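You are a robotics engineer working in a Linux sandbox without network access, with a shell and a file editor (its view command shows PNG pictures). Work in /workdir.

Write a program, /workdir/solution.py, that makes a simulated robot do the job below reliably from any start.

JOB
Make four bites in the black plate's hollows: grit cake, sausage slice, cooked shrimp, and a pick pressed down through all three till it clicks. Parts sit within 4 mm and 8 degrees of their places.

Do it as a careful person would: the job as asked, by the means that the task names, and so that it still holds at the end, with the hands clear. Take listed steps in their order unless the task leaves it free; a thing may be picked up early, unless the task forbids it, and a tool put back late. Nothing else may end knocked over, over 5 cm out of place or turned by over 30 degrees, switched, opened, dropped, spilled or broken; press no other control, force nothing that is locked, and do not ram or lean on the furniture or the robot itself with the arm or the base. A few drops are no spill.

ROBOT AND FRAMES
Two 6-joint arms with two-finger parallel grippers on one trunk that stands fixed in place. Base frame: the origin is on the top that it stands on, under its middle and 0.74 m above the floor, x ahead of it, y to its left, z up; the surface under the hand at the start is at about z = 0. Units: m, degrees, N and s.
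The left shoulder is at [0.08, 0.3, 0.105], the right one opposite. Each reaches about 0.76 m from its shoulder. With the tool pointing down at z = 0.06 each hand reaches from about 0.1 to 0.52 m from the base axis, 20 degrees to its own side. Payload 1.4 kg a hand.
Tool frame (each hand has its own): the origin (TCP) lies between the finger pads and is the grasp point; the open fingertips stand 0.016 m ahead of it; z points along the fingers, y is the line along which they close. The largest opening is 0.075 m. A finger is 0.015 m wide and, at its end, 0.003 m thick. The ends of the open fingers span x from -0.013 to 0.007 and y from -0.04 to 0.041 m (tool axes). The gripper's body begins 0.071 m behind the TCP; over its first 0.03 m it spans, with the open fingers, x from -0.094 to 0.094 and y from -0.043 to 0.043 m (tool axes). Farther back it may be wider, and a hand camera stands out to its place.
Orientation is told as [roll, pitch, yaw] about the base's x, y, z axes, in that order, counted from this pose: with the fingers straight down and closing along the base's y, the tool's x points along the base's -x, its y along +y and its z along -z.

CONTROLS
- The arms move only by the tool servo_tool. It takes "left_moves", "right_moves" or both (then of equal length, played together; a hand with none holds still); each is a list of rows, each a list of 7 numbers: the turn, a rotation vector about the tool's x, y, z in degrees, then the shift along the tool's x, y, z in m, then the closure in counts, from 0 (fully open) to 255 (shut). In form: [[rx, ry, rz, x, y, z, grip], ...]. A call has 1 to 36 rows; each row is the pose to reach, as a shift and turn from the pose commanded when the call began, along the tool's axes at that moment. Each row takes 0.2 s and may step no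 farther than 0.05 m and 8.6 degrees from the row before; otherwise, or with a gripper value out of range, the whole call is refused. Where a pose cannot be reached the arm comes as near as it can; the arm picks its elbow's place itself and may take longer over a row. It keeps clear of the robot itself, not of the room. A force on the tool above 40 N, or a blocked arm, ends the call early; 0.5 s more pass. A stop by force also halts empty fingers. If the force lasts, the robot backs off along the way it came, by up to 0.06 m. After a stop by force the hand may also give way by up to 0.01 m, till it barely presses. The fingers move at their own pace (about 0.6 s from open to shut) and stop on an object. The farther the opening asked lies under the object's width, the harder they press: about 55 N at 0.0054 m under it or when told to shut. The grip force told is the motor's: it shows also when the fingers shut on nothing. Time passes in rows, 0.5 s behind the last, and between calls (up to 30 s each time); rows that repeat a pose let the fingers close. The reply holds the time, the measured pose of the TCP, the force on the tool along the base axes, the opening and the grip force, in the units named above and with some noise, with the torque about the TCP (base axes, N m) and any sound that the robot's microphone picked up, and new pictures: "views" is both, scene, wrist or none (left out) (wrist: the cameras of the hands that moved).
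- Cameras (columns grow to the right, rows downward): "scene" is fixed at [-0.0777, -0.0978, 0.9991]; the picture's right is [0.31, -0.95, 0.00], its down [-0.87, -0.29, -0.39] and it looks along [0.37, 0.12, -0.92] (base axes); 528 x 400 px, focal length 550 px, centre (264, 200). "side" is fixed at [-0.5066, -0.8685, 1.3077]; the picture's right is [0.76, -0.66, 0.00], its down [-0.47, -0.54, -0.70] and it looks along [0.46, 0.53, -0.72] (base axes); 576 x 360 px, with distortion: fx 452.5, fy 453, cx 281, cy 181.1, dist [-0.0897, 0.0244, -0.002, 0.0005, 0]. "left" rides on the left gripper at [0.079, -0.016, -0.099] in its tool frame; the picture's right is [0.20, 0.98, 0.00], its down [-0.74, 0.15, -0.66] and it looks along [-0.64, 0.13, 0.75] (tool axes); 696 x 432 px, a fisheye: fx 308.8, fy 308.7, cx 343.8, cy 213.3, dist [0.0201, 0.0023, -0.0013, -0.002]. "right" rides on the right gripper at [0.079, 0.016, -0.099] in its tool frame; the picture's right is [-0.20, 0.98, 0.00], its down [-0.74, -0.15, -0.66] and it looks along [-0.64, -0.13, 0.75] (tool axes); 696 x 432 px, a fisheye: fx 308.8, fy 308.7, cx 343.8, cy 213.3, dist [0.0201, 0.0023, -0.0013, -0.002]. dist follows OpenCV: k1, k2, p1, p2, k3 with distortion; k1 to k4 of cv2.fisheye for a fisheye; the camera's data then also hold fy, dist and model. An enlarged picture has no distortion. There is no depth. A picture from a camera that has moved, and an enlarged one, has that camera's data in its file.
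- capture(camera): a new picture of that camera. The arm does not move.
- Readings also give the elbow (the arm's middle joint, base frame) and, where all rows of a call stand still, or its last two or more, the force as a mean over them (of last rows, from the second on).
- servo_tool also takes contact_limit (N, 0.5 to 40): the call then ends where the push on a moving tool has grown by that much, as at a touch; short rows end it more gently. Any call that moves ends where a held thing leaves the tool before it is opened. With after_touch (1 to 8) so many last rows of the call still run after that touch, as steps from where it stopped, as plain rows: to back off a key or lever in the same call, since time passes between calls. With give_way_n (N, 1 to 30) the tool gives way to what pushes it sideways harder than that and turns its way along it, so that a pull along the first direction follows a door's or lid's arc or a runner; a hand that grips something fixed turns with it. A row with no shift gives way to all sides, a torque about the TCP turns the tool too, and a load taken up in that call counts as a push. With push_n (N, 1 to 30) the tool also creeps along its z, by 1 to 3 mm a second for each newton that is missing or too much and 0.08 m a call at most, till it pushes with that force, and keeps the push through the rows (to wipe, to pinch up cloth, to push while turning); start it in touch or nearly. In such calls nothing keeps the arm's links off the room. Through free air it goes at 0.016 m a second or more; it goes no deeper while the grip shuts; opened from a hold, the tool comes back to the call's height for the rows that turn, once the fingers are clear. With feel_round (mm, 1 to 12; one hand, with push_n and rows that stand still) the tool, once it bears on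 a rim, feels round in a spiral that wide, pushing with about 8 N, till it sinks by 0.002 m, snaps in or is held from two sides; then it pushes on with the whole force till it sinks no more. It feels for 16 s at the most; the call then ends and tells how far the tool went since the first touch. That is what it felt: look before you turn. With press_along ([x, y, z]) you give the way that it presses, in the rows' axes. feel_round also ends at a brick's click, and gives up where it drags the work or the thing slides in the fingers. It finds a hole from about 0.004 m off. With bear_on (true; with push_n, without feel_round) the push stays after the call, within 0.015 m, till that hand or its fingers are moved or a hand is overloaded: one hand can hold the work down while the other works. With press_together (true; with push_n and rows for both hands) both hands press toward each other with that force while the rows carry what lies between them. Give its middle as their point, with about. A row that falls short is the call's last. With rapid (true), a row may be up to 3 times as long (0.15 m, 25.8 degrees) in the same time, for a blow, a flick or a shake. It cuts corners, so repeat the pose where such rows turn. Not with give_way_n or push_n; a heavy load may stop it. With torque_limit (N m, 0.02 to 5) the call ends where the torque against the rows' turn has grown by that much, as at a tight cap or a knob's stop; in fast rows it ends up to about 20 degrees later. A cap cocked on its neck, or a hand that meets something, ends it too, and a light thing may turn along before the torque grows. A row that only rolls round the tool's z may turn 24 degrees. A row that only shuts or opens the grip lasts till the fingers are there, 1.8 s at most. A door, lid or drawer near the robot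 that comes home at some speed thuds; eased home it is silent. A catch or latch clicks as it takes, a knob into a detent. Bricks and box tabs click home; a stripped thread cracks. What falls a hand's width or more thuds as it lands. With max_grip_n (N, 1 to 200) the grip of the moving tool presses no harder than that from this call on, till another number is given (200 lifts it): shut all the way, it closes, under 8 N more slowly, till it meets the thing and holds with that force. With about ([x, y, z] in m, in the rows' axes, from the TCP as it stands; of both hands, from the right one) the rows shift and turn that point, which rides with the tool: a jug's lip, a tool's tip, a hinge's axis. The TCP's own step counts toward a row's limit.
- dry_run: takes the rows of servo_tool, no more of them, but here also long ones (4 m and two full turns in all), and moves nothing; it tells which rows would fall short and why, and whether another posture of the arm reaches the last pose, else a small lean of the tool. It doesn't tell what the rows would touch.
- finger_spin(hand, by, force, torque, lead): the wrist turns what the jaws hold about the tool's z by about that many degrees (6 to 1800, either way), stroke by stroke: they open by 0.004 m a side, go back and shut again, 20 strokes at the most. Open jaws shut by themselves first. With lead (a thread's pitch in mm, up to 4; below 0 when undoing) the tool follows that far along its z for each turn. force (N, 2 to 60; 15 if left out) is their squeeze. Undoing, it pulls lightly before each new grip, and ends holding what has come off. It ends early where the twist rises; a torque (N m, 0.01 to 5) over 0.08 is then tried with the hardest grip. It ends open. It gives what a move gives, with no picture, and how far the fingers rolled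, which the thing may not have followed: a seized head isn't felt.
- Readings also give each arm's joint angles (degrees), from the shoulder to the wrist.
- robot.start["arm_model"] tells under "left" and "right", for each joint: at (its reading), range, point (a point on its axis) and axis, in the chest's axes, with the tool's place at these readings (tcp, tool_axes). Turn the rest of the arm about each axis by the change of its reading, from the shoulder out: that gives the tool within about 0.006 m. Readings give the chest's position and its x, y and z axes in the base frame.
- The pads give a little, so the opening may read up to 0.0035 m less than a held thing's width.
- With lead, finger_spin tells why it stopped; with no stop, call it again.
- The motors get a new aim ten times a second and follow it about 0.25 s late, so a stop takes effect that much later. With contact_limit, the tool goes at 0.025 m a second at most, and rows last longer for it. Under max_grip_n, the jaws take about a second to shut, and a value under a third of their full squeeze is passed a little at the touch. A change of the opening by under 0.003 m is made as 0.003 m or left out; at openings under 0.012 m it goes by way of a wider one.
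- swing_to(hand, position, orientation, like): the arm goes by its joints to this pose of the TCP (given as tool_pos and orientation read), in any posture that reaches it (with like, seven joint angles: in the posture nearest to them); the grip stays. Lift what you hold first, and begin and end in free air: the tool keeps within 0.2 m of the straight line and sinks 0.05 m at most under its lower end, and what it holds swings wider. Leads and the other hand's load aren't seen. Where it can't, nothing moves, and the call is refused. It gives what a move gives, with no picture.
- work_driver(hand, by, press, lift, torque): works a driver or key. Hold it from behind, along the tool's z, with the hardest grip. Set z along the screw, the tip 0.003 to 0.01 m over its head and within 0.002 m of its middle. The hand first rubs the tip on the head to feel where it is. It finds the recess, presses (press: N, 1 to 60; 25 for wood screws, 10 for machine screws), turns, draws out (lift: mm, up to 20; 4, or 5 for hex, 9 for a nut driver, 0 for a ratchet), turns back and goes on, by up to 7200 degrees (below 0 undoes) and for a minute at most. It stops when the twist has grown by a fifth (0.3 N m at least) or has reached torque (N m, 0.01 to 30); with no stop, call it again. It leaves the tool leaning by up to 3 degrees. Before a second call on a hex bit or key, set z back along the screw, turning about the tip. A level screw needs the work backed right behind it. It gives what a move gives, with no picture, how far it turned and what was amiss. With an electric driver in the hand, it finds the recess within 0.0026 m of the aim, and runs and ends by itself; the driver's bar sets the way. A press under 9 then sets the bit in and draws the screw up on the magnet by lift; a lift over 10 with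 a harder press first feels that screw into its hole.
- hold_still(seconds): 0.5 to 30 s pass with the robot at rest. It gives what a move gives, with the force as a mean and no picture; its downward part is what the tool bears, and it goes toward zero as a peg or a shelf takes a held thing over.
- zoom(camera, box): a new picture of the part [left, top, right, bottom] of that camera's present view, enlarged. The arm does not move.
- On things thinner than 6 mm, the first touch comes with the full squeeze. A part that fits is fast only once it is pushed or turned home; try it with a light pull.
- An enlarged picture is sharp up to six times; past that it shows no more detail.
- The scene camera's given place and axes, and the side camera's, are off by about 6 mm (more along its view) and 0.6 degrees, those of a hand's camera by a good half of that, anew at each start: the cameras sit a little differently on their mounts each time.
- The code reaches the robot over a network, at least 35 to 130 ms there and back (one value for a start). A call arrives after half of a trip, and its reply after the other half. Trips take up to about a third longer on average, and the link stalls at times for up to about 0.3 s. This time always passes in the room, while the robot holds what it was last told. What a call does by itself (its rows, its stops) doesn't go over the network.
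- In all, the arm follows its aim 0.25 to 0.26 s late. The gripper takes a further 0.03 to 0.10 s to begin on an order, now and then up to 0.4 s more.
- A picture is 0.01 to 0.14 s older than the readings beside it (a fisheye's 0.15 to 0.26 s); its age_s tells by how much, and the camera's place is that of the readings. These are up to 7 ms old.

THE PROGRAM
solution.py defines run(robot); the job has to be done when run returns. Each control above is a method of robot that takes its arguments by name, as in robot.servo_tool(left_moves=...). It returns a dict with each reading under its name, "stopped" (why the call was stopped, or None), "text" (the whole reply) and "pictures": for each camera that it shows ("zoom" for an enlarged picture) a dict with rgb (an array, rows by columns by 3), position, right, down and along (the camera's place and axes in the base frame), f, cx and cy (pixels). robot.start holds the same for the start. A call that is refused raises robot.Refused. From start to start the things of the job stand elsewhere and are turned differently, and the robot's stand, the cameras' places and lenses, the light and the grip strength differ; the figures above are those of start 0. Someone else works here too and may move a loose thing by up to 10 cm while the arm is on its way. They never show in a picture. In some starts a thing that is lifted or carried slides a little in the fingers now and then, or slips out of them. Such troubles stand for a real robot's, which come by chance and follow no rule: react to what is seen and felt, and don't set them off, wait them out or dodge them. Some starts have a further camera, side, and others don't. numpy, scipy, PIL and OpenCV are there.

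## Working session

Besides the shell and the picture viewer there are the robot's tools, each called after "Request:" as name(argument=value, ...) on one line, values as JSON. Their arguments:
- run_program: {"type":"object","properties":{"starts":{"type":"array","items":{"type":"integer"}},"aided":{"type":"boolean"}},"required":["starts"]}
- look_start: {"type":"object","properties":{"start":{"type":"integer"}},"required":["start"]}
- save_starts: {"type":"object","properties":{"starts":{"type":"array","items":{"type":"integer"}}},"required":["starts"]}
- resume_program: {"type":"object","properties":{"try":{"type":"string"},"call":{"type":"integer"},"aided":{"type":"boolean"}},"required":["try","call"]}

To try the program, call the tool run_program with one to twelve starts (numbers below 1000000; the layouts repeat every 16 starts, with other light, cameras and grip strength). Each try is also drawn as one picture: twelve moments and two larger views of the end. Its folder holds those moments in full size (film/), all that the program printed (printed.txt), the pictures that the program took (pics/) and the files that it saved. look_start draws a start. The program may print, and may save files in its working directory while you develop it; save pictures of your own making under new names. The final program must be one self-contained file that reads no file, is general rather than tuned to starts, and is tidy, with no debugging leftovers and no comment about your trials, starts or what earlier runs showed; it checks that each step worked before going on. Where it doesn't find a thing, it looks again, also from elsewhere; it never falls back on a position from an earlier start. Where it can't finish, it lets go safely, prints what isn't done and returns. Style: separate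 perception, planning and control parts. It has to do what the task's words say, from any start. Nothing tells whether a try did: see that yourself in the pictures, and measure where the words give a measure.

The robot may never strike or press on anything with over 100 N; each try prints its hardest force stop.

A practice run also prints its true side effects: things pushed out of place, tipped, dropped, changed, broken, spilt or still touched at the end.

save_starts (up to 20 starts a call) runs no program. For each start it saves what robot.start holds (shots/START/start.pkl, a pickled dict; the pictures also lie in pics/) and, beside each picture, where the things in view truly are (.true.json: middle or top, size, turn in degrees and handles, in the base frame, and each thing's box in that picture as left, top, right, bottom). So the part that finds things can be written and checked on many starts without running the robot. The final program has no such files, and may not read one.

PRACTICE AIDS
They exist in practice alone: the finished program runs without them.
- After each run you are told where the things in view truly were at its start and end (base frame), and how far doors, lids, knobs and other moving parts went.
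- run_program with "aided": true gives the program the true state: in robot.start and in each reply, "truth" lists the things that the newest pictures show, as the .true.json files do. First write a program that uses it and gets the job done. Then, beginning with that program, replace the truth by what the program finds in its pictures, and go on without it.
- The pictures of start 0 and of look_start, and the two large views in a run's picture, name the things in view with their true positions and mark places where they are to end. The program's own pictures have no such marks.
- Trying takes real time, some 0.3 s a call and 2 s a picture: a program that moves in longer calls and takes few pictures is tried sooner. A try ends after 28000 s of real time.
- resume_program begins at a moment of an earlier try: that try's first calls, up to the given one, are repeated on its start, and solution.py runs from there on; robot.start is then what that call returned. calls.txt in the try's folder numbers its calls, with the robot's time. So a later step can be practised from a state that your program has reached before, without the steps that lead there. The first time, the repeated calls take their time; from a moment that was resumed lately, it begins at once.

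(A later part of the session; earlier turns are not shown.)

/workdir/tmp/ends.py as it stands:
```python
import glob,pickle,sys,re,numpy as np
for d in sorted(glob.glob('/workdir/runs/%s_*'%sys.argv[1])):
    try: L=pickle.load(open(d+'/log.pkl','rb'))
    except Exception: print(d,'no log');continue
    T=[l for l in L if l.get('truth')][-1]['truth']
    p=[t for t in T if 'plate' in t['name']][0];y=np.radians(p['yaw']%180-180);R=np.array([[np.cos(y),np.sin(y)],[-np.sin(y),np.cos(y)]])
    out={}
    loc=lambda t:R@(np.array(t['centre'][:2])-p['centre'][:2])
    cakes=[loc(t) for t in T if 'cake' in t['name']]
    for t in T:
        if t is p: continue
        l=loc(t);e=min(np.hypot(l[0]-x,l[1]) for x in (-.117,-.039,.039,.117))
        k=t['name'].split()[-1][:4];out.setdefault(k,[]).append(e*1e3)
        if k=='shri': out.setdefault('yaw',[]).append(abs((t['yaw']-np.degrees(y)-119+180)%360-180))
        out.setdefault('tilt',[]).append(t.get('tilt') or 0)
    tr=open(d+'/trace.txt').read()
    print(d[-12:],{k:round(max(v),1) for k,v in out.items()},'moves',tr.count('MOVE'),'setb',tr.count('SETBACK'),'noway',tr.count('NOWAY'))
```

Request:
run_program(starts=[68,69,70,71,72,73,74,75,76,77,78,79], aided=true)

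```text
start 68: the program ran to its end; ended at 835 s after 560 calls; force stops 0; side effects: none; picture: runs/073_start68/film.png
truly, at the start (base frame, m): long stoneware plate middle [0.293, -0.161, 0.006], turned -91.0 degrees; grit cake middle [0.462, 0.164, 0.01], turned 90.0 degrees; sausage slice middle [0.093, 0.03, 0.005], turned 29.0 degrees; cooked shrimp middle [0.463, -0.081, 0.011], turned -85.0 degrees; grit cake middle [0.079, -0.107, 0.01], turned -98.0 degrees; sausage slice middle [0.336, 0.057, 0.005], turned 68.0 degrees; cooked shrimp middle [0.458, -0.159, 0.011], turned 5.0 degrees; grit cake middle [0.607, 0.098, 0.01], turned 66.0 degrees; sausage slice middle [0.256, -0.571, 0.005], turned 0.0 degrees; cooked shrimp middle [0.451, -0.235, 0.011], turned 120.0 degrees; grit cake middle [0.34, 0.175, 0.01], turned -27.0 degrees; sausage slice middle [0.615, -0.477, 0.005], turned 44.0 degrees; cooked shrimp middle [0.444, -0.313, 0.011], turned -165.0 degrees; bamboo pick middle [0.319, -0.491, 0.044], turned -101.0 degrees; bamboo pick middle [0.364, -0.5, 0.044], turned -101.0 degrees; bamboo pick middle [0.409, -0.509, 0.044], turned -101.0 degrees
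truly, at the end (base frame, m): long stoneware plate middle [0.293, -0.161, 0.006], turned -91.0 degrees; grit cake middle [0.295, -0.045, 0.017], turned 58.0 degrees; sausage slice middle [0.295, -0.123, 0.032], turned 31.0 degrees; cooked shrimp middle [0.293, -0.2, 0.044], turned 29.0 degrees; grit cake middle [0.29, -0.278, 0.017], turned -111.0 degrees; sausage slice middle [0.293, -0.2, 0.032], turned 41.0 degrees; cooked shrimp middle [0.296, -0.122, 0.044], turned 27.0 degrees; grit cake middle [0.293, -0.201, 0.017], turned 47.0 degrees; sausage slice middle [0.29, -0.278, 0.032], turned 67.0 degrees; cooked shrimp middle [0.29, -0.279, 0.044], turned 27.0 degrees; grit cake middle [0.295, -0.123, 0.017], turned -66.0 degrees; sausage slice middle [0.295, -0.044, 0.032], turned 51.0 degrees; cooked shrimp middle [0.294, -0.046, 0.044], turned 27.0 degrees; bamboo pick middle [0.295, -0.123, 0.05], turned -35.0 degrees; bamboo pick middle [0.295, -0.045, 0.05], turned -32.0 degrees; bamboo pick middle [0.29, -0.278, 0.05], turned -64.0 degrees
  !! 232 355.3 servo_tool [] stopped in row 3 (right hand): the held thing left the tool;
  !! 373 565.2 servo_tool [] stopped in row 3 (right hand): the held thing left the tool;
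  !! 402 604.9 servo_tool [] stopped in row 3 (right hand): the held thing left the tool;
Bite 1: done.
Bite 2: done.
Bite 3: done.
Bite 4: done.
calls 560 clock 831.7 real 1043 cpu 42

start 69: the program ran to its end; ended at 947 s after 631 calls; force stops 0; side effects: none; picture: runs/073_start69/film.png
truly, at the start (base frame, m): long stoneware plate middle [0.312, 0.075, 0.006], turned -94.0 degrees; grit cake middle [0.478, 0.521, 0.01], turned 174.0 degrees; sausage slice middle [0.158, 0.228, 0.005], turned -21.0 degrees; cooked shrimp middle [0.438, 0.217, 0.011], turned -80.0 degrees; grit cake middle [0.301, 0.412, 0.01], turned 65.0 degrees; sausage slice middle [0.486, 0.404, 0.005], turned 121.0 degrees; cooked shrimp middle [0.438, 0.14, 0.011], turned 10.0 degrees; grit cake middle [0.398, 0.388, 0.01], turned -44.0 degrees; sausage slice middle [0.202, -0.014, 0.005], turned 130.0 degrees; cooked shrimp middle [0.437, 0.063, 0.011], turned 125.0 degrees; grit cake middle [0.192, 0.356, 0.01], turned 161.0 degrees; sausage slice middle [0.543, -0.212, 0.005], turned -157.0 degrees; cooked shrimp middle [0.436, -0.016, 0.011], turned -160.0 degrees; bamboo pick middle [0.331, -0.147, 0.044], turned -106.0 degrees; bamboo pick middle [0.375, -0.16, 0.044], turned -106.0 degrees; bamboo pick middle [0.419, -0.173, 0.044], turned -106.0 degrees
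truly, at the end (base frame, m): long stoneware plate middle [0.312, 0.075, 0.006], turned -94.0 degrees; grit cake middle [0.305, -0.042, 0.017], turned 33.0 degrees; sausage slice middle [0.321, 0.192, 0.032], turned -105.0 degrees; cooked shrimp middle [0.322, 0.193, 0.044], turned 26.0 degrees; grit cake middle [0.315, 0.114, 0.017], turned 6.0 degrees; sausage slice middle [0.316, 0.114, 0.032], turned 71.0 degrees; cooked shrimp middle [0.31, 0.035, 0.044], turned 25.0 degrees; grit cake middle [0.31, 0.037, 0.017], turned -104.0 degrees; sausage slice middle [0.31, 0.036, 0.032], turned 120.0 degrees; cooked shrimp middle [0.315, 0.112, 0.044], turned 25.0 degrees; grit cake middle [0.32, 0.192, 0.017], turned -3.0 degrees; sausage slice middle [0.304, -0.043, 0.032], turned 82.0 degrees; cooked shrimp middle [0.306, -0.044, 0.044], turned 25.0 degrees; bamboo pick middle [0.32, 0.192, 0.05], turned -42.0 degrees; bamboo pick middle [0.305, -0.042, 0.05], turned -84.0 degrees; bamboo pick middle [0.315, 0.114, 0.05], turned -69.0 degrees
  !! 239 329.0 servo_tool [] stopped in row 3 (left hand): the held thing left the tool; 
  !! 401 578.6 servo_tool [] stopped in row 3 (right hand): the held thing left the tool;
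  !! 438 645.3 servo_tool [] stopped in row 3 (left hand): the held thing left the tool; 
Bite 1: done.
Bite 2: done.
Bite 3: done.
Bite 4: done.
calls 631 clock 943.1 real 1197 cpu 54

start 70: the program ran to its end; ended at 931 s after 649 calls; force stops 0; side effects: none; picture: runs/073_start70/film.png
truly, at the start (base frame, m): long stoneware plate middle [0.323, 0.121, 0.006], turned -87.0 degrees; grit cake middle [0.352, 0.468, 0.01], turned -82.0 degrees; sausage slice middle [0.211, 0.14, 0.005], turned 175.0 degrees; cooked shrimp middle [0.446, 0.221, 0.011], turned -76.0 degrees; grit cake middle [0.513, 0.355, 0.01], turned 136.0 degrees; sausage slice middle [0.427, 0.53, 0.005], turned 27.0 degrees; cooked shrimp middle [0.452, 0.143, 0.011], turned 14.0 degrees; grit cake middle [0.181, 0.289, 0.01], turned 118.0 degrees; sausage slice middle [0.171, 0.039, 0.005], turned -54.0 degrees; cooked shrimp middle [0.457, 0.067, 0.011], turned 129.0 degrees; grit cake middle [0.393, 0.385, 0.01], turned 123.0 degrees; sausage slice middle [0.161, -0.149, 0.005], turned -114.0 degrees; cooked shrimp middle [0.462, -0.011, 0.011], turned -156.0 degrees; bamboo pick middle [0.305, -0.151, 0.044], turned -75.0 degrees; bamboo pick middle [0.349, -0.139, 0.044], turned -75.0 degrees; bamboo pick middle [0.393, -0.127, 0.044], turned -75.0 degrees
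truly, at the end (base frame, m): long stoneware plate middle [0.323, 0.121, 0.006], turned -87.0 degrees; grit cake middle [0.319, 0.237, 0.017], turned -121.0 degrees; sausage slice middle [0.325, 0.082, 0.032], turned 124.0 degrees; cooked shrimp middle [0.325, 0.082, 0.044], turned 30.0 degrees; grit cake middle [0.321, 0.16, 0.017], turned 26.0 degrees; sausage slice middle [0.319, 0.237, 0.032], turned 2.0 degrees; cooked shrimp middle [0.32, 0.235, 0.044], turned 31.0 degrees; grit cake middle [0.325, 0.083, 0.017], turned 23.0 degrees; sausage slice middle [0.322, 0.159, 0.032], turned -19.0 degrees; cooked shrimp middle [0.33, 0.003, 0.044], turned 32.0 degrees; grit cake middle [0.329, 0.004, 0.017], turned 58.0 degrees; sausage slice middle [0.329, 0.004, 0.032], turned -109.0 degrees; cooked shrimp middle [0.323, 0.16, 0.044], turned 31.0 degrees; bamboo pick middle [0.321, 0.16, 0.05], turned -43.0 degrees; bamboo pick middle [0.329, 0.004, 0.05], turned -58.0 degrees; bamboo pick middle [0.325, 0.083, 0.05], turned -53.0 degrees
  !! 269 351.9 servo_tool [] stopped in row 3 (left hand): the held thing left the tool; 
  !! 332 441.9 servo_tool [] stopped in row 3 (left hand): the held thing left the tool; 
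  !! 422 573.5 servo_tool [] stopped in row 3 (left hand): the held thing left the tool; 
Bite 1: done.
Bite 2: done.
Bite 3: done.
Bite 4: done.
calls 649 clock 927.0 real 1185 cpu 60

start 71: the program ran to its end; ended at 864 s after 603 calls; force stops 0; side effects: none; picture: runs/073_start71/film.png
truly, at the start (base frame, m): long stoneware plate middle [0.322, 0.063, 0.006], turned -89.0 degrees; grit cake middle [0.151, -0.035, 0.01], turned -152.0 degrees; sausage slice middle [0.528, 0.365, 0.005], turned 17.0 degrees; cooked shrimp middle [0.481, 0.205, 0.011], turned -81.0 degrees; grit cake middle [0.306, 0.277, 0.01], turned 116.0 degrees; sausage slice middle [0.196, 0.311, 0.005], turned 53.0 degrees; cooked shrimp middle [0.48, 0.127, 0.011], turned 9.0 degrees; grit cake middle [0.341, 0.39, 0.01], turned -118.0 degrees; sausage slice middle [0.42, -0.279, 0.005], turned -79.0 degrees; cooked shrimp middle [0.479, 0.05, 0.011], turned 124.0 degrees; grit cake middle [0.19, 0.057, 0.01], turned 135.0 degrees; sausage slice middle [0.233, -0.092, 0.005], turned -77.0 degrees; cooked shrimp middle [0.476, -0.028, 0.011], turned -161.0 degrees; bamboo pick middle [0.36, -0.173, 0.044], turned -104.0 degrees; bamboo pick middle [0.405, -0.185, 0.044], turned -104.0 degrees; bamboo pick middle [0.449, -0.196, 0.044], turned -104.0 degrees
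truly, at the end (base frame, m): long stoneware plate middle [0.322, 0.063, 0.006], turned -89.0 degrees; grit cake middle [0.324, 0.023, 0.017], turned -168.0 degrees; sausage slice middle [0.323, 0.024, 0.032], turned -39.0 degrees; cooked shrimp middle [0.326, 0.024, 0.044], turned 30.0 degrees; grit cake middle [0.321, 0.102, 0.017], turned 88.0 degrees; sausage slice middle [0.322, 0.18, 0.032], turned -17.0 degrees; cooked shrimp middle [0.323, 0.18, 0.044], turned 29.0 degrees; grit cake middle [0.322, 0.18, 0.017], turned -163.0 degrees; sausage slice middle [0.323, -0.054, 0.032], turned -39.0 degrees; cooked shrimp middle [0.323, 0.102, 0.044], turned 32.0 degrees; grit cake middle [0.324, -0.054, 0.017], turned 111.0 degrees; sausage slice middle [0.322, 0.102, 0.032], turned -46.0 degrees; cooked shrimp middle [0.325, -0.055, 0.044], turned 30.0 degrees; bamboo pick middle [0.322, 0.18, 0.05], turned -69.0 degrees; bamboo pick middle [0.324, 0.023, 0.05], turned -77.0 degrees; bamboo pick middle [0.324, -0.054, 0.05], turned -74.0 degrees
  !! 216 300.6 servo_tool [] stopped in row 3 (left hand): the held thing left the tool; 
  !! 374 526.7 servo_tool [] stopped in row 3 (left hand): the held thing left the tool; 
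  !! 403 568.4 servo_tool [] stopped in row 3 (left hand): the held thing left the tool; 
  !! 435 618.5 servo_tool [] stopped in row 3 (right hand): the held thing left the tool;
  !! 463 658.7 servo_tool [] stopped in row 3 (right hand): the held thing left the tool;
Bite 1: done.
Bite 2: done.
Bite 3: done.
Bite 4: done.
calls 603 clock 860.5 real 1102 cpu 44

start 72: the program ran to its end; ended at 809 s after 568 calls; force stops 0; side effects: none; picture: runs/073_start72/film.png
truly, at the start (base frame, m): long stoneware plate middle [0.27, 0.046, 0.006], turned -91.0 degrees; grit cake middle [0.179, 0.139, 0.01], turned -91.0 degrees; sausage slice middle [0.107, 0.18, 0.005], turned -83.0 degrees; cooked shrimp middle [0.414, 0.187, 0.011], turned -76.0 degrees; grit cake middle [0.385, 0.37, 0.01], turned -55.0 degrees; sausage slice middle [0.53, 0.321, 0.005], turned -72.0 degrees; cooked shrimp middle [0.42, 0.109, 0.011], turned 14.0 degrees; grit cake middle [0.308, 0.275, 0.01], turned 75.0 degrees; sausage slice middle [0.322, -0.314, 0.005], turned -175.0 degrees; cooked shrimp middle [0.424, 0.033, 0.011], turned 129.0 degrees; grit cake middle [0.222, 0.263, 0.01], turned 120.0 degrees; sausage slice middle [0.11, 0.059, 0.005], turned 126.0 degrees; cooked shrimp middle [0.428, -0.046, 0.011], turned -156.0 degrees; bamboo pick middle [0.272, -0.162, 0.044], turned -99.0 degrees; bamboo pick middle [0.317, -0.169, 0.044], turned -99.0 degrees; bamboo pick middle [0.362, -0.176, 0.044], turned -99.0 degrees
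truly, at the end (base frame, m): long stoneware plate middle [0.27, 0.046, 0.006], turned -91.0 degrees; grit cake middle [0.273, 0.163, 0.017], turned -83.0 degrees; sausage slice middle [0.273, 0.163, 0.032], turned -80.0 degrees; cooked shrimp middle [0.272, 0.085, 0.044], turned 27.0 degrees; grit cake middle [0.271, 0.085, 0.017], turned -113.0 degrees; sausage slice middle [0.27, 0.085, 0.032], turned 168.0 degrees; cooked shrimp middle [0.274, 0.162, 0.044], turned 28.0 degrees; grit cake middle [0.27, 0.007, 0.017], turned 28.0 degrees; sausage slice middle [0.269, -0.071, 0.032], turned -128.0 degrees; cooked shrimp middle [0.268, -0.071, 0.044], turned 28.0 degrees; grit cake middle [0.27, -0.071, 0.017], turned 127.0 degrees; sausage slice middle [0.27, 0.006, 0.032], turned 99.0 degrees; cooked shrimp middle [0.271, 0.005, 0.044], turned 27.0 degrees; bamboo pick middle [0.273, 0.163, 0.05], turned -72.0 degrees; bamboo pick middle [0.27, -0.071, 0.05], turned -81.0 degrees; bamboo pick middle [0.27, 0.007, 0.05], turned -60.0 degrees
  !! 207 282.0 servo_tool [] stopped in row 3 (left hand): the held thing left the tool; 
  !! 267 367.5 servo_tool [] stopped in row 3 (left hand): the held thing left the tool; 
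  !! 445 634.0 servo_tool [] stopped in row 3 (right hand): the held thing left the tool;
Bite 1: done.
Bite 2: done.
Bite 3: done.
Bite 4: done.
calls 568 clock 805.6 real 1034 cpu 42

start 73: the program ran to its end; ended at 850 s after 591 calls; force stops 0; side effects: none; picture: runs/073_start73/film.png
truly, at the start (base frame, m): long stoneware plate middle [0.315, 0.142, 0.006], turned -93.0 degrees; grit cake middle [0.268, 0.388, 0.01], turned 85.0 degrees; sausage slice middle [0.413, 0.363, 0.005], turned -118.0 degrees; cooked shrimp middle [0.429, 0.212, 0.011], turned -76.0 degrees; grit cake middle [0.319, 0.482, 0.01], turned -4.0 degrees; sausage slice middle [0.602, 0.391, 0.005], turned 36.0 degrees; cooked shrimp middle [0.435, 0.134, 0.011], turned 14.0 degrees; grit cake middle [0.129, 0.176, 0.01], turned 35.0 degrees; sausage slice middle [0.214, 0.035, 0.005], turned 49.0 degrees; cooked shrimp middle [0.44, 0.058, 0.011], turned 129.0 degrees; grit cake middle [0.214, 0.483, 0.01], turned 110.0 degrees; sausage slice middle [0.458, -0.263, 0.005], turned -138.0 degrees; cooked shrimp middle [0.444, -0.021, 0.011], turned -156.0 degrees; bamboo pick middle [0.266, -0.138, 0.044], turned -81.0 degrees; bamboo pick middle [0.311, -0.131, 0.044], turned -81.0 degrees; bamboo pick middle [0.357, -0.124, 0.044], turned -81.0 degrees
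truly, at the end (base frame, m): long stoneware plate middle [0.315, 0.142, 0.006], turned -93.0 degrees; grit cake middle [0.313, 0.103, 0.017], turned 27.0 degrees; sausage slice middle [0.316, 0.181, 0.032], turned -166.0 degrees; cooked shrimp middle [0.323, 0.258, 0.044], turned 26.0 degrees; grit cake middle [0.317, 0.183, 0.017], turned -58.0 degrees; sausage slice middle [0.322, 0.259, 0.032], turned -9.0 degrees; cooked shrimp middle [0.314, 0.102, 0.044], turned 26.0 degrees; grit cake middle [0.321, 0.258, 0.017], turned 111.0 degrees; sausage slice middle [0.311, 0.022, 0.032], turned 36.0 degrees; cooked shrimp middle [0.31, 0.021, 0.044], turned 27.0 degrees; grit cake middle [0.311, 0.024, 0.017], turned 26.0 degrees; sausage slice middle [0.313, 0.103, 0.032], turned -88.0 degrees; cooked shrimp middle [0.317, 0.182, 0.044], turned 27.0 degrees; bamboo pick middle [0.321, 0.258, 0.05], turned -48.0 degrees; bamboo pick middle [0.317, 0.183, 0.05], turned -34.0 degrees; bamboo pick middle [0.313, 0.103, 0.05], turned -52.0 degrees
  !! 217 310.6 servo_tool [] stopped in row 3 (left hand): the held thing left the tool; 
  !! 286 409.7 servo_tool [] stopped in row 3 (left hand): the held thing left the tool; 
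  !! 315 451.4 servo_tool [] stopped in row 3 (right hand): the held thing left the tool;
  !! 401 565.0 servo_tool [] stopped in row 3 (left hand): the held thing left the tool; 
  !! 432 616.5 servo_tool [] stopped in row 3 (right hand): the held thing left the tool;
Bite 1: done.
Bite 2: done.
Bite 3: done.
Bite 4: done.
calls 591 clock 846.4 real 1095 cpu 47

start 74: the program ran to its end; ended at 954 s after 697 calls; force stops 0; side effects: none; picture: runs/073_start74/film.png
truly, at the start (base frame, m): long stoneware plate middle [0.312, 0.102, 0.006], turned -91.0 degrees; grit cake middle [0.12, 0.061, 0.01], turned -157.0 degrees; sausage slice middle [0.499, 0.37, 0.005], turned 165.0 degrees; cooked shrimp middle [0.435, 0.238, 0.011], turned -72.0 degrees; grit cake middle [0.608, 0.382, 0.01], turned -63.0 degrees; sausage slice middle [0.373, 0.441, 0.005], turned 173.0 degrees; cooked shrimp middle [0.448, 0.161, 0.011], turned 18.0 degrees; grit cake middle [0.207, 0.198, 0.01], turned -53.0 degrees; sausage slice middle [0.137, -0.172, 0.005], turned 26.0 degrees; cooked shrimp middle [0.458, 0.085, 0.011], turned 133.0 degrees; grit cake middle [0.305, 0.363, 0.01], turned -21.0 degrees; sausage slice middle [0.182, -0.04, 0.005], turned 154.0 degrees; cooked shrimp middle [0.469, 0.008, 0.011], turned -152.0 degrees; bamboo pick middle [0.36, -0.175, 0.044], turned -79.0 degrees; bamboo pick middle [0.405, -0.166, 0.044], turned -79.0 degrees; bamboo pick middle [0.45, -0.157, 0.044], turned -79.0 degrees
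truly, at the end (base frame, m): long stoneware plate middle [0.295, 0.023, 0.006], turned -91.0 degrees; grit cake middle [0.295, 0.063, 0.017], turned -153.0 degrees; sausage slice middle [0.293, -0.094, 0.032], turned 108.0 degrees; cooked shrimp middle [0.295, 0.063, 0.044], turned 27.0 degrees; grit cake middle [0.293, -0.094, 0.017], turned -72.0 degrees; sausage slice middle [0.295, 0.062, 0.032], turned 110.0 degrees; cooked shrimp middle [0.297, 0.139, 0.044], turned 25.0 degrees; grit cake middle [0.297, 0.14, 0.017], turned 59.0 degrees; sausage slice middle [0.293, -0.016, 0.032], turned 39.0 degrees; cooked shrimp middle [0.293, -0.094, 0.044], turned 27.0 degrees; grit cake middle [0.294, -0.016, 0.017], turned -68.0 degrees; sausage slice middle [0.297, 0.139, 0.032], turned -140.0 degrees; cooked shrimp middle [0.294, -0.017, 0.044], turned 28.0 degrees; bamboo pick middle [0.295, 0.063, 0.05], turned -50.0 degrees; bamboo pick middle [0.293, -0.094, 0.05], turned -56.0 degrees; bamboo pick middle [0.294, -0.016, 0.05], turned -52.0 degrees
Setback: the plate was not seen often enough in one place.
  !! 409 558.4 servo_tool [] stopped in row 3 (left hand): the held thing left the tool; 
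  !! 550 749.7 servo_tool [] stopped in row 3 (right hand): the held thing left the tool;
Bite 1: done.
Bite 2: done.
Bite 3: done.
Bite 4: done.
calls 697 clock 950.6 real 1221 cpu 67

start 75: the program ran to its end; ended at 838 s after 614 calls; force stops 0; side effects: none; picture: runs/073_start75/film.png
truly, at the start (base frame, m): long stoneware plate middle [0.297, -0.121, 0.006], turned -91.0 degrees; grit cake middle [0.072, 0.121, 0.01], turned 5.0 degrees; sausage slice middle [0.257, 0.2, 0.005], turned 128.0 degrees; cooked shrimp middle [0.474, 0.054, 0.011], turned -89.0 degrees; grit cake middle [0.465, 0.225, 0.01], turned -17.0 degrees; sausage slice middle [0.363, 0.315, 0.005], turned -137.0 degrees; cooked shrimp middle [0.462, -0.023, 0.011], turned 1.0 degrees; grit cake middle [0.188, -0.139, 0.01], turned -38.0 degrees; sausage slice middle [0.132, -0.38, 0.005], turned 30.0 degrees; cooked shrimp middle [0.449, -0.099, 0.011], turned 116.0 degrees; grit cake middle [0.169, 0.206, 0.01], turned 176.0 degrees; sausage slice middle [0.43, -0.505, 0.005], turned 161.0 degrees; cooked shrimp middle [0.435, -0.176, 0.011], turned -169.0 degrees; bamboo pick middle [0.243, -0.406, 0.044], turned -88.0 degrees; bamboo pick middle [0.289, -0.404, 0.044], turned -88.0 degrees; bamboo pick middle [0.335, -0.403, 0.044], turned -88.0 degrees
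truly, at the end (base frame, m): long stoneware plate middle [0.297, -0.121, 0.006], turned -91.0 degrees; grit cake middle [0.298, -0.16, 0.017], turned -50.0 degrees; sausage slice middle [0.299, -0.083, 0.032], turned 96.0 degrees; cooked shrimp middle [0.301, -0.004, 0.044], turned 28.0 degrees; grit cake middle [0.299, -0.082, 0.017], turned -45.0 degrees; sausage slice middle [0.3, -0.003, 0.032], turned -73.0 degrees; cooked shrimp middle [0.295, -0.238, 0.044], turned 27.0 degrees; grit cake middle [0.295, -0.238, 0.017], turned -69.0 degrees; sausage slice middle [0.294, -0.238, 0.032], turned 88.0 degrees; cooked shrimp middle [0.299, -0.161, 0.044], turned 27.0 degrees; grit cake middle [0.3, -0.003, 0.017], turned 135.0 degrees; sausage slice middle [0.297, -0.16, 0.032], turned -151.0 degrees; cooked shrimp middle [0.299, -0.083, 0.044], turned 28.0 degrees; bamboo pick middle [0.3, -0.003, 0.05], turned -11.0 degrees; bamboo pick middle [0.295, -0.238, 0.05], turned -54.0 degrees; bamboo pick middle [0.299, -0.082, 0.05], turned -33.0 degrees
  !! 150 204.6 servo_tool [] stopped in row 7 (left hand): the held thing left the tool; 
Setback: the left arm stopped: stopped in row 7 (left hand): the held thing left the tool; the commanded pose is now the measured one.
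  !! 366 494.4 servo_tool [] stopped in row 3 (right hand): the held thing left the tool;
  !! 398 534.2 servo_tool [] stopped in row 3 (right hand): the held thing left the tool;
  !! 425 568.5 servo_tool [] stopped in row 3 (right hand): the held thing left the tool;
  !! 486 649.0 servo_tool [] stopped in row 3 (right hand): the held thing left the tool;
Bite 1: done.
Bite 2: done.
Bite 3: done.
Bite 4: done.
calls 614 clock 834.5 real 1072 cpu 51

start 76: the program ran to its end; ended at 801 s after 544 calls; force stops 0; side effects: none; picture: runs/073_start76/film.png
truly, at the start (base frame, m): long stoneware plate middle [0.201, 0.051, 0.006], turned 122.0 degrees; grit cake middle [0.201, 0.282, 0.01], turned -52.0 degrees; sausage slice middle [0.524, 0.362, 0.005], turned 37.0 degrees; cooked shrimp middle [0.445, 0.225, 0.011], turned -82.0 degrees; grit cake middle [0.4, 0.477, 0.01], turned -151.0 degrees; sausage slice middle [0.282, 0.459, 0.005], turned 41.0 degrees; cooked shrimp middle [0.444, 0.147, 0.011], turned 8.0 degrees; grit cake middle [0.376, 0.344, 0.01], turned 67.0 degrees; sausage slice middle [0.528, -0.187, 0.005], turned -36.0 degrees; cooked shrimp middle [0.44, 0.07, 0.011], turned 123.0 degrees; grit cake middle [0.601, 0.357, 0.01], turned -169.0 degrees; sausage slice middle [0.172, -0.156, 0.005], turned -130.0 degrees; cooked shrimp middle [0.437, -0.008, 0.011], turned -162.0 degrees; bamboo pick middle [0.311, -0.186, 0.044], turned -89.0 degrees; bamboo pick middle [0.357, -0.186, 0.044], turned -89.0 degrees; bamboo pick middle [0.403, -0.185, 0.044], turned -89.0 degrees
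truly, at the end (base frame, m): long stoneware plate middle [0.201, 0.051, 0.006], turned 122.0 degrees; grit cake middle [0.223, 0.019, 0.017], turned -146.0 degrees; sausage slice middle [0.14, 0.15, 0.032], turned -66.0 degrees; cooked shrimp middle [0.142, 0.149, 0.044], turned 63.0 degrees; grit cake middle [0.181, 0.084, 0.017], turned 139.0 degrees; sausage slice middle [0.181, 0.083, 0.032], turned -59.0 degrees; cooked shrimp middle [0.263, -0.049, 0.044], turned 61.0 degrees; grit cake middle [0.262, -0.049, 0.017], turned -6.0 degrees; sausage slice middle [0.223, 0.019, 0.032], turned 0.0 degrees; cooked shrimp middle [0.182, 0.083, 0.044], turned 61.0 degrees; grit cake middle [0.141, 0.15, 0.017], turned 14.0 degrees; sausage slice middle [0.263, -0.049, 0.032], turned -114.0 degrees; cooked shrimp middle [0.223, 0.017, 0.044], turned 61.0 degrees; bamboo pick middle [0.141, 0.15, 0.05], turned -60.0 degrees; bamboo pick middle [0.223, 0.019, 0.05], turned -47.0 degrees; bamboo pick middle [0.262, -0.049, 0.05], turned -60.0 degrees
  !! 311 466.2 servo_tool [] stopped in row 3 (right hand): the held thing left the tool;
  !! 392 580.8 servo_tool [] stopped in row 3 (left hand): the held thing left the tool; 
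  !! 417 613.6 servo_tool [] stopped in row 3 (left hand): the held thing left the tool; 
Bite 1: done.
Bite 2: done.
Bite 3: done.
Bite 4: done.
calls 544 clock 796.9 real 1003 cpu 44

start 77: the program ran to its end; ended at 860 s after 577 calls; force stops 0; side effects: none; picture: runs/073_start77/film.png
truly, at the start (base frame, m): long stoneware plate middle [0.291, -0.115, 0.006], turned -86.0 degrees; grit cake middle [0.2, 0.246, 0.01], turned -44.0 degrees; sausage slice middle [0.308, 0.132, 0.005], turned 93.0 degrees; cooked shrimp middle [0.445, 0.098, 0.011], turned -76.0 degrees; grit cake middle [0.111, 0.131, 0.01], turned -89.0 degrees; sausage slice middle [0.409, 0.255, 0.005], turned 70.0 degrees; cooked shrimp middle [0.452, 0.02, 0.011], turned 14.0 degrees; grit cake middle [0.202, 0.147, 0.01], turned 37.0 degrees; sausage slice middle [0.235, -0.38, 0.005], turned -64.0 degrees; cooked shrimp middle [0.457, -0.057, 0.011], turned 129.0 degrees; grit cake middle [0.481, 0.328, 0.01], turned 83.0 degrees; sausage slice middle [0.176, -0.067, 0.005], turned 162.0 degrees; cooked shrimp middle [0.462, -0.135, 0.011], turned -156.0 degrees; bamboo pick middle [0.349, -0.361, 0.044], turned -118.0 degrees; bamboo pick middle [0.39, -0.383, 0.044], turned -118.0 degrees; bamboo pick middle [0.431, -0.404, 0.044], turned -118.0 degrees
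truly, at the end (base frame, m): long stoneware plate middle [0.291, -0.115, 0.006], turned -86.0 degrees; grit cake middle [0.293, -0.154, 0.017], turned 133.0 degrees; sausage slice middle [0.288, -0.077, 0.032], turned 65.0 degrees; cooked shrimp middle [0.288, -0.076, 0.044], turned 33.0 degrees; grit cake middle [0.288, -0.077, 0.017], turned -103.0 degrees; sausage slice middle [0.284, 0.002, 0.032], turned 28.0 degrees; cooked shrimp middle [0.298, -0.232, 0.044], turned 32.0 degrees; grit cake middle [0.299, -0.232, 0.017], turned 3.0 degrees; sausage slice middle [0.299, -0.232, 0.032], turned -57.0 degrees; cooked shrimp middle [0.293, -0.155, 0.044], turned 33.0 degrees; grit cake middle [0.283, 0.001, 0.017], turned 74.0 degrees; sausage slice middle [0.294, -0.154, 0.032], turned 134.0 degrees; cooked shrimp middle [0.282, 0.001, 0.044], turned 33.0 degrees; bamboo pick middle [0.283, 0.001, 0.05], turned -57.0 degrees; bamboo pick middle [0.299, -0.232, 0.05], turned -95.0 degrees; bamboo pick middle [0.293, -0.154, 0.05], turned -71.0 degrees
  !! 205 313.9 servo_tool [] stopped in row 3 (left hand): the held thing left the tool; 
  !! 425 645.5 servo_tool [] stopped in row 3 (right hand): the held thing left the tool;
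  !! 454 685.3 servo_tool [] stopped in row 3 (right hand): the held thing left the tool;
Bite 1: done.
Bite 2: done.
Bite 3: done.
Bite 4: done.
calls 577 clock 857.0 real 1040 cpu 44

start 78: the program ran to its end; ended at 849 s after 586 calls; force stops 0; side effects: none; picture: runs/073_start78/film.png
truly, at the start (base frame, m): long stoneware plate middle [0.333, 0.044, 0.006], turned -89.0 degrees; grit cake middle [0.072, 0.133, 0.01], turned 27.0 degrees; sausage slice middle [0.564, 0.268, 0.005], turned -180.0 degrees; cooked shrimp middle [0.472, 0.151, 0.011], turned -81.0 degrees; grit cake middle [0.47, 0.261, 0.01], turned 6.0 degrees; sausage slice middle [0.392, 0.323, 0.005], turned -116.0 degrees; cooked shrimp middle [0.472, 0.073, 0.011], turned 9.0 degrees; grit cake middle [0.2, 0.104, 0.01], turned 173.0 degrees; sausage slice middle [0.057, -0.119, 0.005], turned 37.0 degrees; cooked shrimp middle [0.47, -0.004, 0.011], turned 124.0 degrees; grit cake middle [0.288, 0.294, 0.01], turned -16.0 degrees; sausage slice middle [0.37, -0.352, 0.005], turned 8.0 degrees; cooked shrimp middle [0.467, -0.082, 0.011], turned -161.0 degrees; bamboo pick middle [0.252, -0.161, 0.044], turned -98.0 degrees; bamboo pick middle [0.298, -0.168, 0.044], turned -98.0 degrees; bamboo pick middle [0.343, -0.175, 0.044], turned -98.0 degrees
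truly, at the end (base frame, m): long stoneware plate middle [0.333, 0.044, 0.006], turned -89.0 degrees; grit cake middle [0.332, 0.16, 0.017], turned -162.0 degrees; sausage slice middle [0.334, 0.084, 0.032], turned 180.0 degrees; cooked shrimp middle [0.334, 0.083, 0.044], turned 30.0 degrees; grit cake middle [0.334, 0.084, 0.017], turned -29.0 degrees; sausage slice middle [0.332, 0.16, 0.032], turned -147.0 degrees; cooked shrimp middle [0.331, 0.159, 0.044], turned 29.0 degrees; grit cake middle [0.335, -0.071, 0.017], turned 145.0 degrees; sausage slice middle [0.334, -0.072, 0.032], turned 75.0 degrees; cooked shrimp middle [0.334, -0.072, 0.044], turned 28.0 degrees; grit cake middle [0.334, 0.006, 0.017], turned -57.0 degrees; sausage slice middle [0.333, 0.006, 0.032], turned 67.0 degrees; cooked shrimp middle [0.334, 0.007, 0.044], turned 29.0 degrees; bamboo pick middle [0.332, 0.16, 0.05], turned -50.0 degrees; bamboo pick middle [0.334, 0.084, 0.05], turned -76.0 degrees; bamboo pick middle [0.334, 0.006, 0.05], turned -83.0 degrees
  !! 190 276.1 servo_tool [] stopped in row 3 (left hand): the held thing left the tool; 
  !! 220 314.6 servo_tool [] stopped in row 3 (left hand): the held thing left the tool; 
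  !! 289 414.7 servo_tool [] stopped in row 3 (left hand): the held thing left the tool; 
  !! 353 502.8 servo_tool [] stopped in row 3 (right hand): the held thing left the tool;
  !! 384 546.2 servo_tool [] stopped in row 3 (right hand): the held thing left the tool;
Bite 1: done.
Bite 2: done.
Bite 3: done.
Bite 4: done.
calls 586 clock 846.0 real 1072 cpu 45

start 79: the program ran to its end; ended at 984 s after 661 calls; force stops 0; side effects: none; picture: runs/073_start79/film.png
truly, at the start (base frame, m): long stoneware plate middle [0.205, 0.079, 0.006], turned -84.0 degrees; grit cake middle [0.065, 0.465, 0.01], turned -43.0 degrees; sausage slice middle [-0.029, 0.32, 0.005], turned -78.0 degrees; cooked shrimp middle [0.367, 0.249, 0.011], turned -85.0 degrees; grit cake middle [0.238, 0.444, 0.01], turned -86.0 degrees; sausage slice middle [0.563, 0.392, 0.005], turned -164.0 degrees; cooked shrimp middle [0.361, 0.171, 0.011], turned 5.0 degrees; grit cake middle [0.298, 0.357, 0.01], turned 32.0 degrees; sausage slice middle [0.073, 0.116, 0.005], turned -66.0 degrees; cooked shrimp middle [0.354, 0.095, 0.011], turned 120.0 degrees; grit cake middle [0.354, 0.528, 0.01], turned -81.0 degrees; sausage slice middle [0.209, -0.22, 0.005], turned 180.0 degrees; cooked shrimp middle [0.346, 0.017, 0.011], turned -165.0 degrees; bamboo pick middle [0.314, -0.183, 0.044], turned -81.0 degrees; bamboo pick middle [0.36, -0.175, 0.044], turned -81.0 degrees; bamboo pick middle [0.405, -0.168, 0.044], turned -81.0 degrees
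truly, at the end (base frame, m): long stoneware plate middle [0.205, 0.079, 0.006], turned -84.0 degrees; grit cake middle [0.2, 0.119, 0.017], turned 174.0 degrees; sausage slice middle [0.2, 0.118, 0.032], turned -80.0 degrees; cooked shrimp middle [0.208, 0.038, 0.044], turned 36.0 degrees; grit cake middle [0.218, -0.036, 0.017], turned 173.0 degrees; sausage slice middle [0.193, 0.196, 0.032], turned -49.0 degrees; cooked shrimp middle [0.195, 0.194, 0.044], turned 36.0 degrees; grit cake middle [0.208, 0.04, 0.017], turned -33.0 degrees; sausage slice middle [0.218, -0.037, 0.032], turned -83.0 degrees; cooked shrimp middle [0.2, 0.12, 0.044], turned 35.0 degrees; grit cake middle [0.193, 0.196, 0.017], turned -62.0 degrees; sausage slice middle [0.207, 0.04, 0.032], turned -114.0 degrees; cooked shrimp middle [0.219, -0.038, 0.044], turned 33.0 degrees; bamboo pick middle [0.193, 0.196, 0.05], turned -30.0 degrees; bamboo pick middle [0.2, 0.119, 0.05], turned -36.0 degrees; bamboo pick middle [0.218, -0.036, 0.05], turned -45.0 degrees
Setback: a grit cake is no longer where it was.
  !! 282 410.1 servo_tool [] stopped in row 3 (left hand): the held thing left the tool; 
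  !! 403 588.2 servo_tool ["left hand out of reach, approached as far as the arm can: row 4 (row 4: the arm would meet the robot's body; short by 0.009 m and 0.0 degrees)"] None
Setback: the left arm stopped: out of reach.
  !! 498 739.1 servo_tool [] stopped in row 3 (right hand): the held thing left the tool;
Bite 1: done.
Bite 2: done.
Bite 3: done.
Bite 4: done.
calls 661 clock 980.7 real 1202 cpu 77
```

```bash
cd /workdir && cp -r src tmp/src_ctx17a && python tmp/ends2.py 073 | head -17; python tmp/ends.py 073 | tail -30; grep centred runs/073_*/trace.txt | head -60
```

```text
true end
   cake 0 12 mean [0.32 0.72] sd [0.71 0.8 ] max 2.3
   cake 1 12 mean [-0.27  0.27] sd [0.86 0.78] max 2.1
   cake 2 12 mean [-0.07  0.41] sd [0.63 0.85] max 1.7
   cake 3 12 mean [-0.11  0.32] sd [0.74 1.02] max 2.4
   pick 0 11 mean [0.35 0.79] sd [0.73 0.8 ] max 2.3
   pick 1 8 mean [-0.57  0.38] sd [0.88 0.9 ] max 2.1
   pick 2 7 mean [-0.01  0.43] sd [0.55 0.8 ] max 1.7
   pick 3 10 mean [-0.04  0.16] sd [0.42 0.93] max 2.0
   shri 0 12 mean [1.09 1.31] sd [1.19 1.35] max 4.2
   shri 1 12 mean [0.02 0.82] sd [1.12 1.02] max 2.4
   shri 2 12 mean [0.73 0.74] sd [1.05 1.29] max 3.3
   shri 3 12 mean [0.85 0.31] sd [1.24 1.08] max 4.3
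   slic 0 12 mean [0.1  0.91] sd [0.64 0.64] max 2.3
   slic 1 12 mean [0.3  0.31] sd [0.66 0.97] max 2.0
   slic 2 12 mean [0.01 0.08] sd [0.41 0.98] max 2.1
   slic 3 12 mean [ 0.35 -0.02] sd [0.96 0.97] max 3.8
/073_start68 {'cake': np.float64(1.7), 'tilt': 0, 'slic': np.float64(1.7), 'shri': np.float64(2.3), 'yaw': np.float64(1.0), 'pick': np.float64(1.7)} moves 16 setb 0 noway 0
/073_start69 {'cake': np.float64(1.2), 'tilt': 0, 'slic': np.float64(1.3), 'shri': np.float64(3.1), 'yaw': np.float64(1.0), 'pick': np.float64(1.2)} moves 16 setb 0 noway 0
/073_start70 {'cake': np.float64(2.3), 'tilt': 0, 'slic': np.float64(2.3), 'shri': np.float64(4.2), 'yaw': np.float64(2.0), 'pick': np.float64(2.3)} moves 17 setb 0 noway 0
/073_start71 {'cake': np.float64(2.0), 'tilt': 0, 'slic': np.float64(2.0), 'shri': np.float64(3.3), 'yaw': np.float64(2.0), 'pick': np.float64(2.0)} moves 17 setb 0 noway 0
/073_start72 {'cake': np.float64(2.0), 'tilt': 0, 'slic': np.float64(1.2), 'shri': np.float64(2.6), 'yaw': np.float64(1.0), 'pick': np.float64(2.0)} moves 17 setb 0 noway 0
/073_start73 {'cake': np.float64(2.4), 'tilt': 0, 'slic': np.float64(3.8), 'shri': np.float64(4.3), 'yaw': np.float64(1.0), 'pick': np.float64(2.1)} moves 18 setb 0 noway 1
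/073_start74 {'cake': np.float64(1.2), 'tilt': 0, 'slic': np.float64(1.3), 'shri': np.float64(1.2), 'yaw': np.float64(3.0), 'pick': np.float64(1.2)} moves 19 setb 1 noway 0
/073_start75 {'cake': np.float64(1.7), 'tilt': 0, 'slic': np.float64(1.7), 'shri': np.float64(2.9), 'yaw': np.float64(1.0), 'pick': np.float64(1.4)} moves 17 setb 2 noway 0
/073_start76 {'cake': np.float64(2.0), 'tilt': 0, 'slic': np.float64(1.7), 'shri': np.float64(3.2), 'yaw': np.float64(2.0), 'pick': np.float64(2.0)} moves 17 setb 0 noway 0
/073_start77 {'cake': np.float64(0.9), 'tilt': 0, 'slic': np.float64(1.2), 'shri': np.float64(1.3), 'yaw': np.float64(1.0), 'pick': np.float64(0.7)} moves 16 setb 0 noway 0
/073_start78 {'cake': np.float64(2.0), 'tilt': 0, 'slic': np.float64(2.0), 'shri': np.float64(2.0), 'yaw': np.float64(2.0), 'pick': np.float64(2.0)} moves 16 setb 0 noway 0
/073_start79 {'cake': np.float64(1.6), 'tilt': 0, 'slic': np.float64(2.1), 'shri': np.float64(2.6), 'yaw': np.float64(2.0), 'pick': np.float64(1.6)} moves 19 setb 2 noway 1
runs/073_start68/trace.txt:281 437   centred 0 [0.8 -0.3 11.3] calls 4
runs/073_start68/trace.txt:478 715   centred 3 [0.5 -0.5 11.3] calls 2
runs/073_start68/trace.txt:514 770   centred 1 [0.6 -0.3 11.7] calls 3
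runs/073_start68/trace.txt:547 820   centred 2 [0.1 0.3 12.2] calls 4
runs/073_start69/trace.txt:317 450   centred 0 [0.4 0.2 12.9] calls 4
runs/073_start69/trace.txt:542 806   centred 3 [0.9 0.1 11.6] calls 4
runs/073_start69/trace.txt:584 875   centred 2 [-0.7 0.2 11.2] calls 5
runs/073_start69/trace.txt:619 929   centred 1 [0.5 -0.2 13.1] calls 2
runs/073_start70/trace.txt:312 414   centred 0 [0.5 -0.2 11.8] calls 4
runs/073_start70/trace.txt:560 791   centred 1 [-0.4 -0.4 12.1] calls 4
runs/073_start70/trace.txt:598 853   centred 3 [0.2 -0.2 11.6] calls 2
runs/073_start70/trace.txt:636 914   centred 2 [0.2 0.1 11.4] calls 5
runs/073_start71/trace.txt:264 369   centred 0 [-0.7 0.4 12.0] calls 4
runs/073_start71/trace.txt:513 730   centred 3 [-0.3 -0.1 11.1] calls 3
runs/073_start71/trace.txt:551 788   centred 2 [0.9 0.1 12.5] calls 5
runs/073_start71/trace.txt:590 848   centred 1 [0.4 -0.5 12.2] calls 4
runs/073_start72/trace.txt:252 347   centred 0 [-0.5 -0.5 12.8] calls 3
runs/073_start72/trace.txt:490 695   centred 3 [0.4 0.2 11.5] calls 5
runs/073_start72/trace.txt:522 742   centred 2 [0.3 -0.3 11.4] calls 2
runs/073_start72/trace.txt:555 792   centred 1 [0.3 -0.5 11.6] calls 3
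runs/073_start73/trace.txt:264 380   centred 0 [0.3 -0.6 12.6] calls 3
runs/073_start73/trace.txt:507 727   centred 1 [-0.8 -0.5 11.6] calls 4
runs/073_start73/trace.txt:541 779   centred 3 [0.7 -0.3 10.5] calls 0
runs/073_start73/trace.txt:578 834   centred 2 [0.6 -0.5 11.7] calls 4
runs/073_start74/trace.txt:359 488   centred 0 [0.8 0.1 11.5] calls 4
runs/073_start74/trace.txt:622 853   centred 1 [0.7 -0.3 10.8] calls 4
runs/073_start74/trace.txt:653 896   centred 2 [0.5 -0.2 11.3] calls 2
runs/073_start74/trace.txt:684 939   centred 3 [0.5 -0.2 11.6] calls 3
runs/073_start75/trace.txt:319 430   centred 0 [-0.2 -0.5 10.3] calls 2
runs/073_start75/trace.txt:531 718   centred 3 [0.2 0.0 12.1] calls 2
runs/073_start75/trace.txt:567 772   centred 1 [-0.2 -0.6 11.4] calls 4
runs/073_start75/trace.txt:601 823   centred 2 [-0.8 0.2 11.3] calls 4
runs/073_start76/trace.txt:252 379   centred 0 [0.0 0.3 12.4] calls 3
runs/073_start76/trace.txt:468 696   centred 1 [0.4 0.2 10.5] calls 2
runs/073_start76/trace.txt:496 736   centred 2 [0.2 0.4 13.7] calls 1
runs/073_start76/trace.txt:531 784   centred 3 [0.1 -0.7 11.4] calls 4
runs/073_start77/trace.txt:285 440   centred 0 [0.2 -0.6 11.2] calls 2
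runs/073_start77/trace.txt:494 739   centred 2 [-0.7 -0.5 11.8] calls 0
runs/073_start77/trace.txt:528 790   centred 3 [0.1 0.3 12.0] calls 4
runs/073_start77/trace.txt:564 845   centred 1 [0.4 -0.5 10.9] calls 2
runs/073_start78/trace.txt:272 391   centred 0 [-0.1 -0.4 11.7] calls 2
runs/073_start78/trace.txt:497 718   centred 3 [-0.4 0.3 11.5] calls 4
runs/073_start78/trace.txt:535 776   centred 2 [-0.3 0.8 11.3] calls 4
runs/073_start78/trace.txt:573 833   centred 1 [-0.3 0.5 12.4] calls 4
runs/073_start79/trace.txt:331 482   centred 0 [-0.7 0.5 12.1] calls 4
runs/073_start79/trace.txt:577 859   centred 3 [-0.1 -0.2 11.3] calls 3
runs/073_start79/trace.txt:613 914   centred 1 [-0.1 -0.8 12.3] calls 5
runs/073_start79/trace.txt:649 968   centred 2 [0.1 -1.2 11.0] calls 5
```

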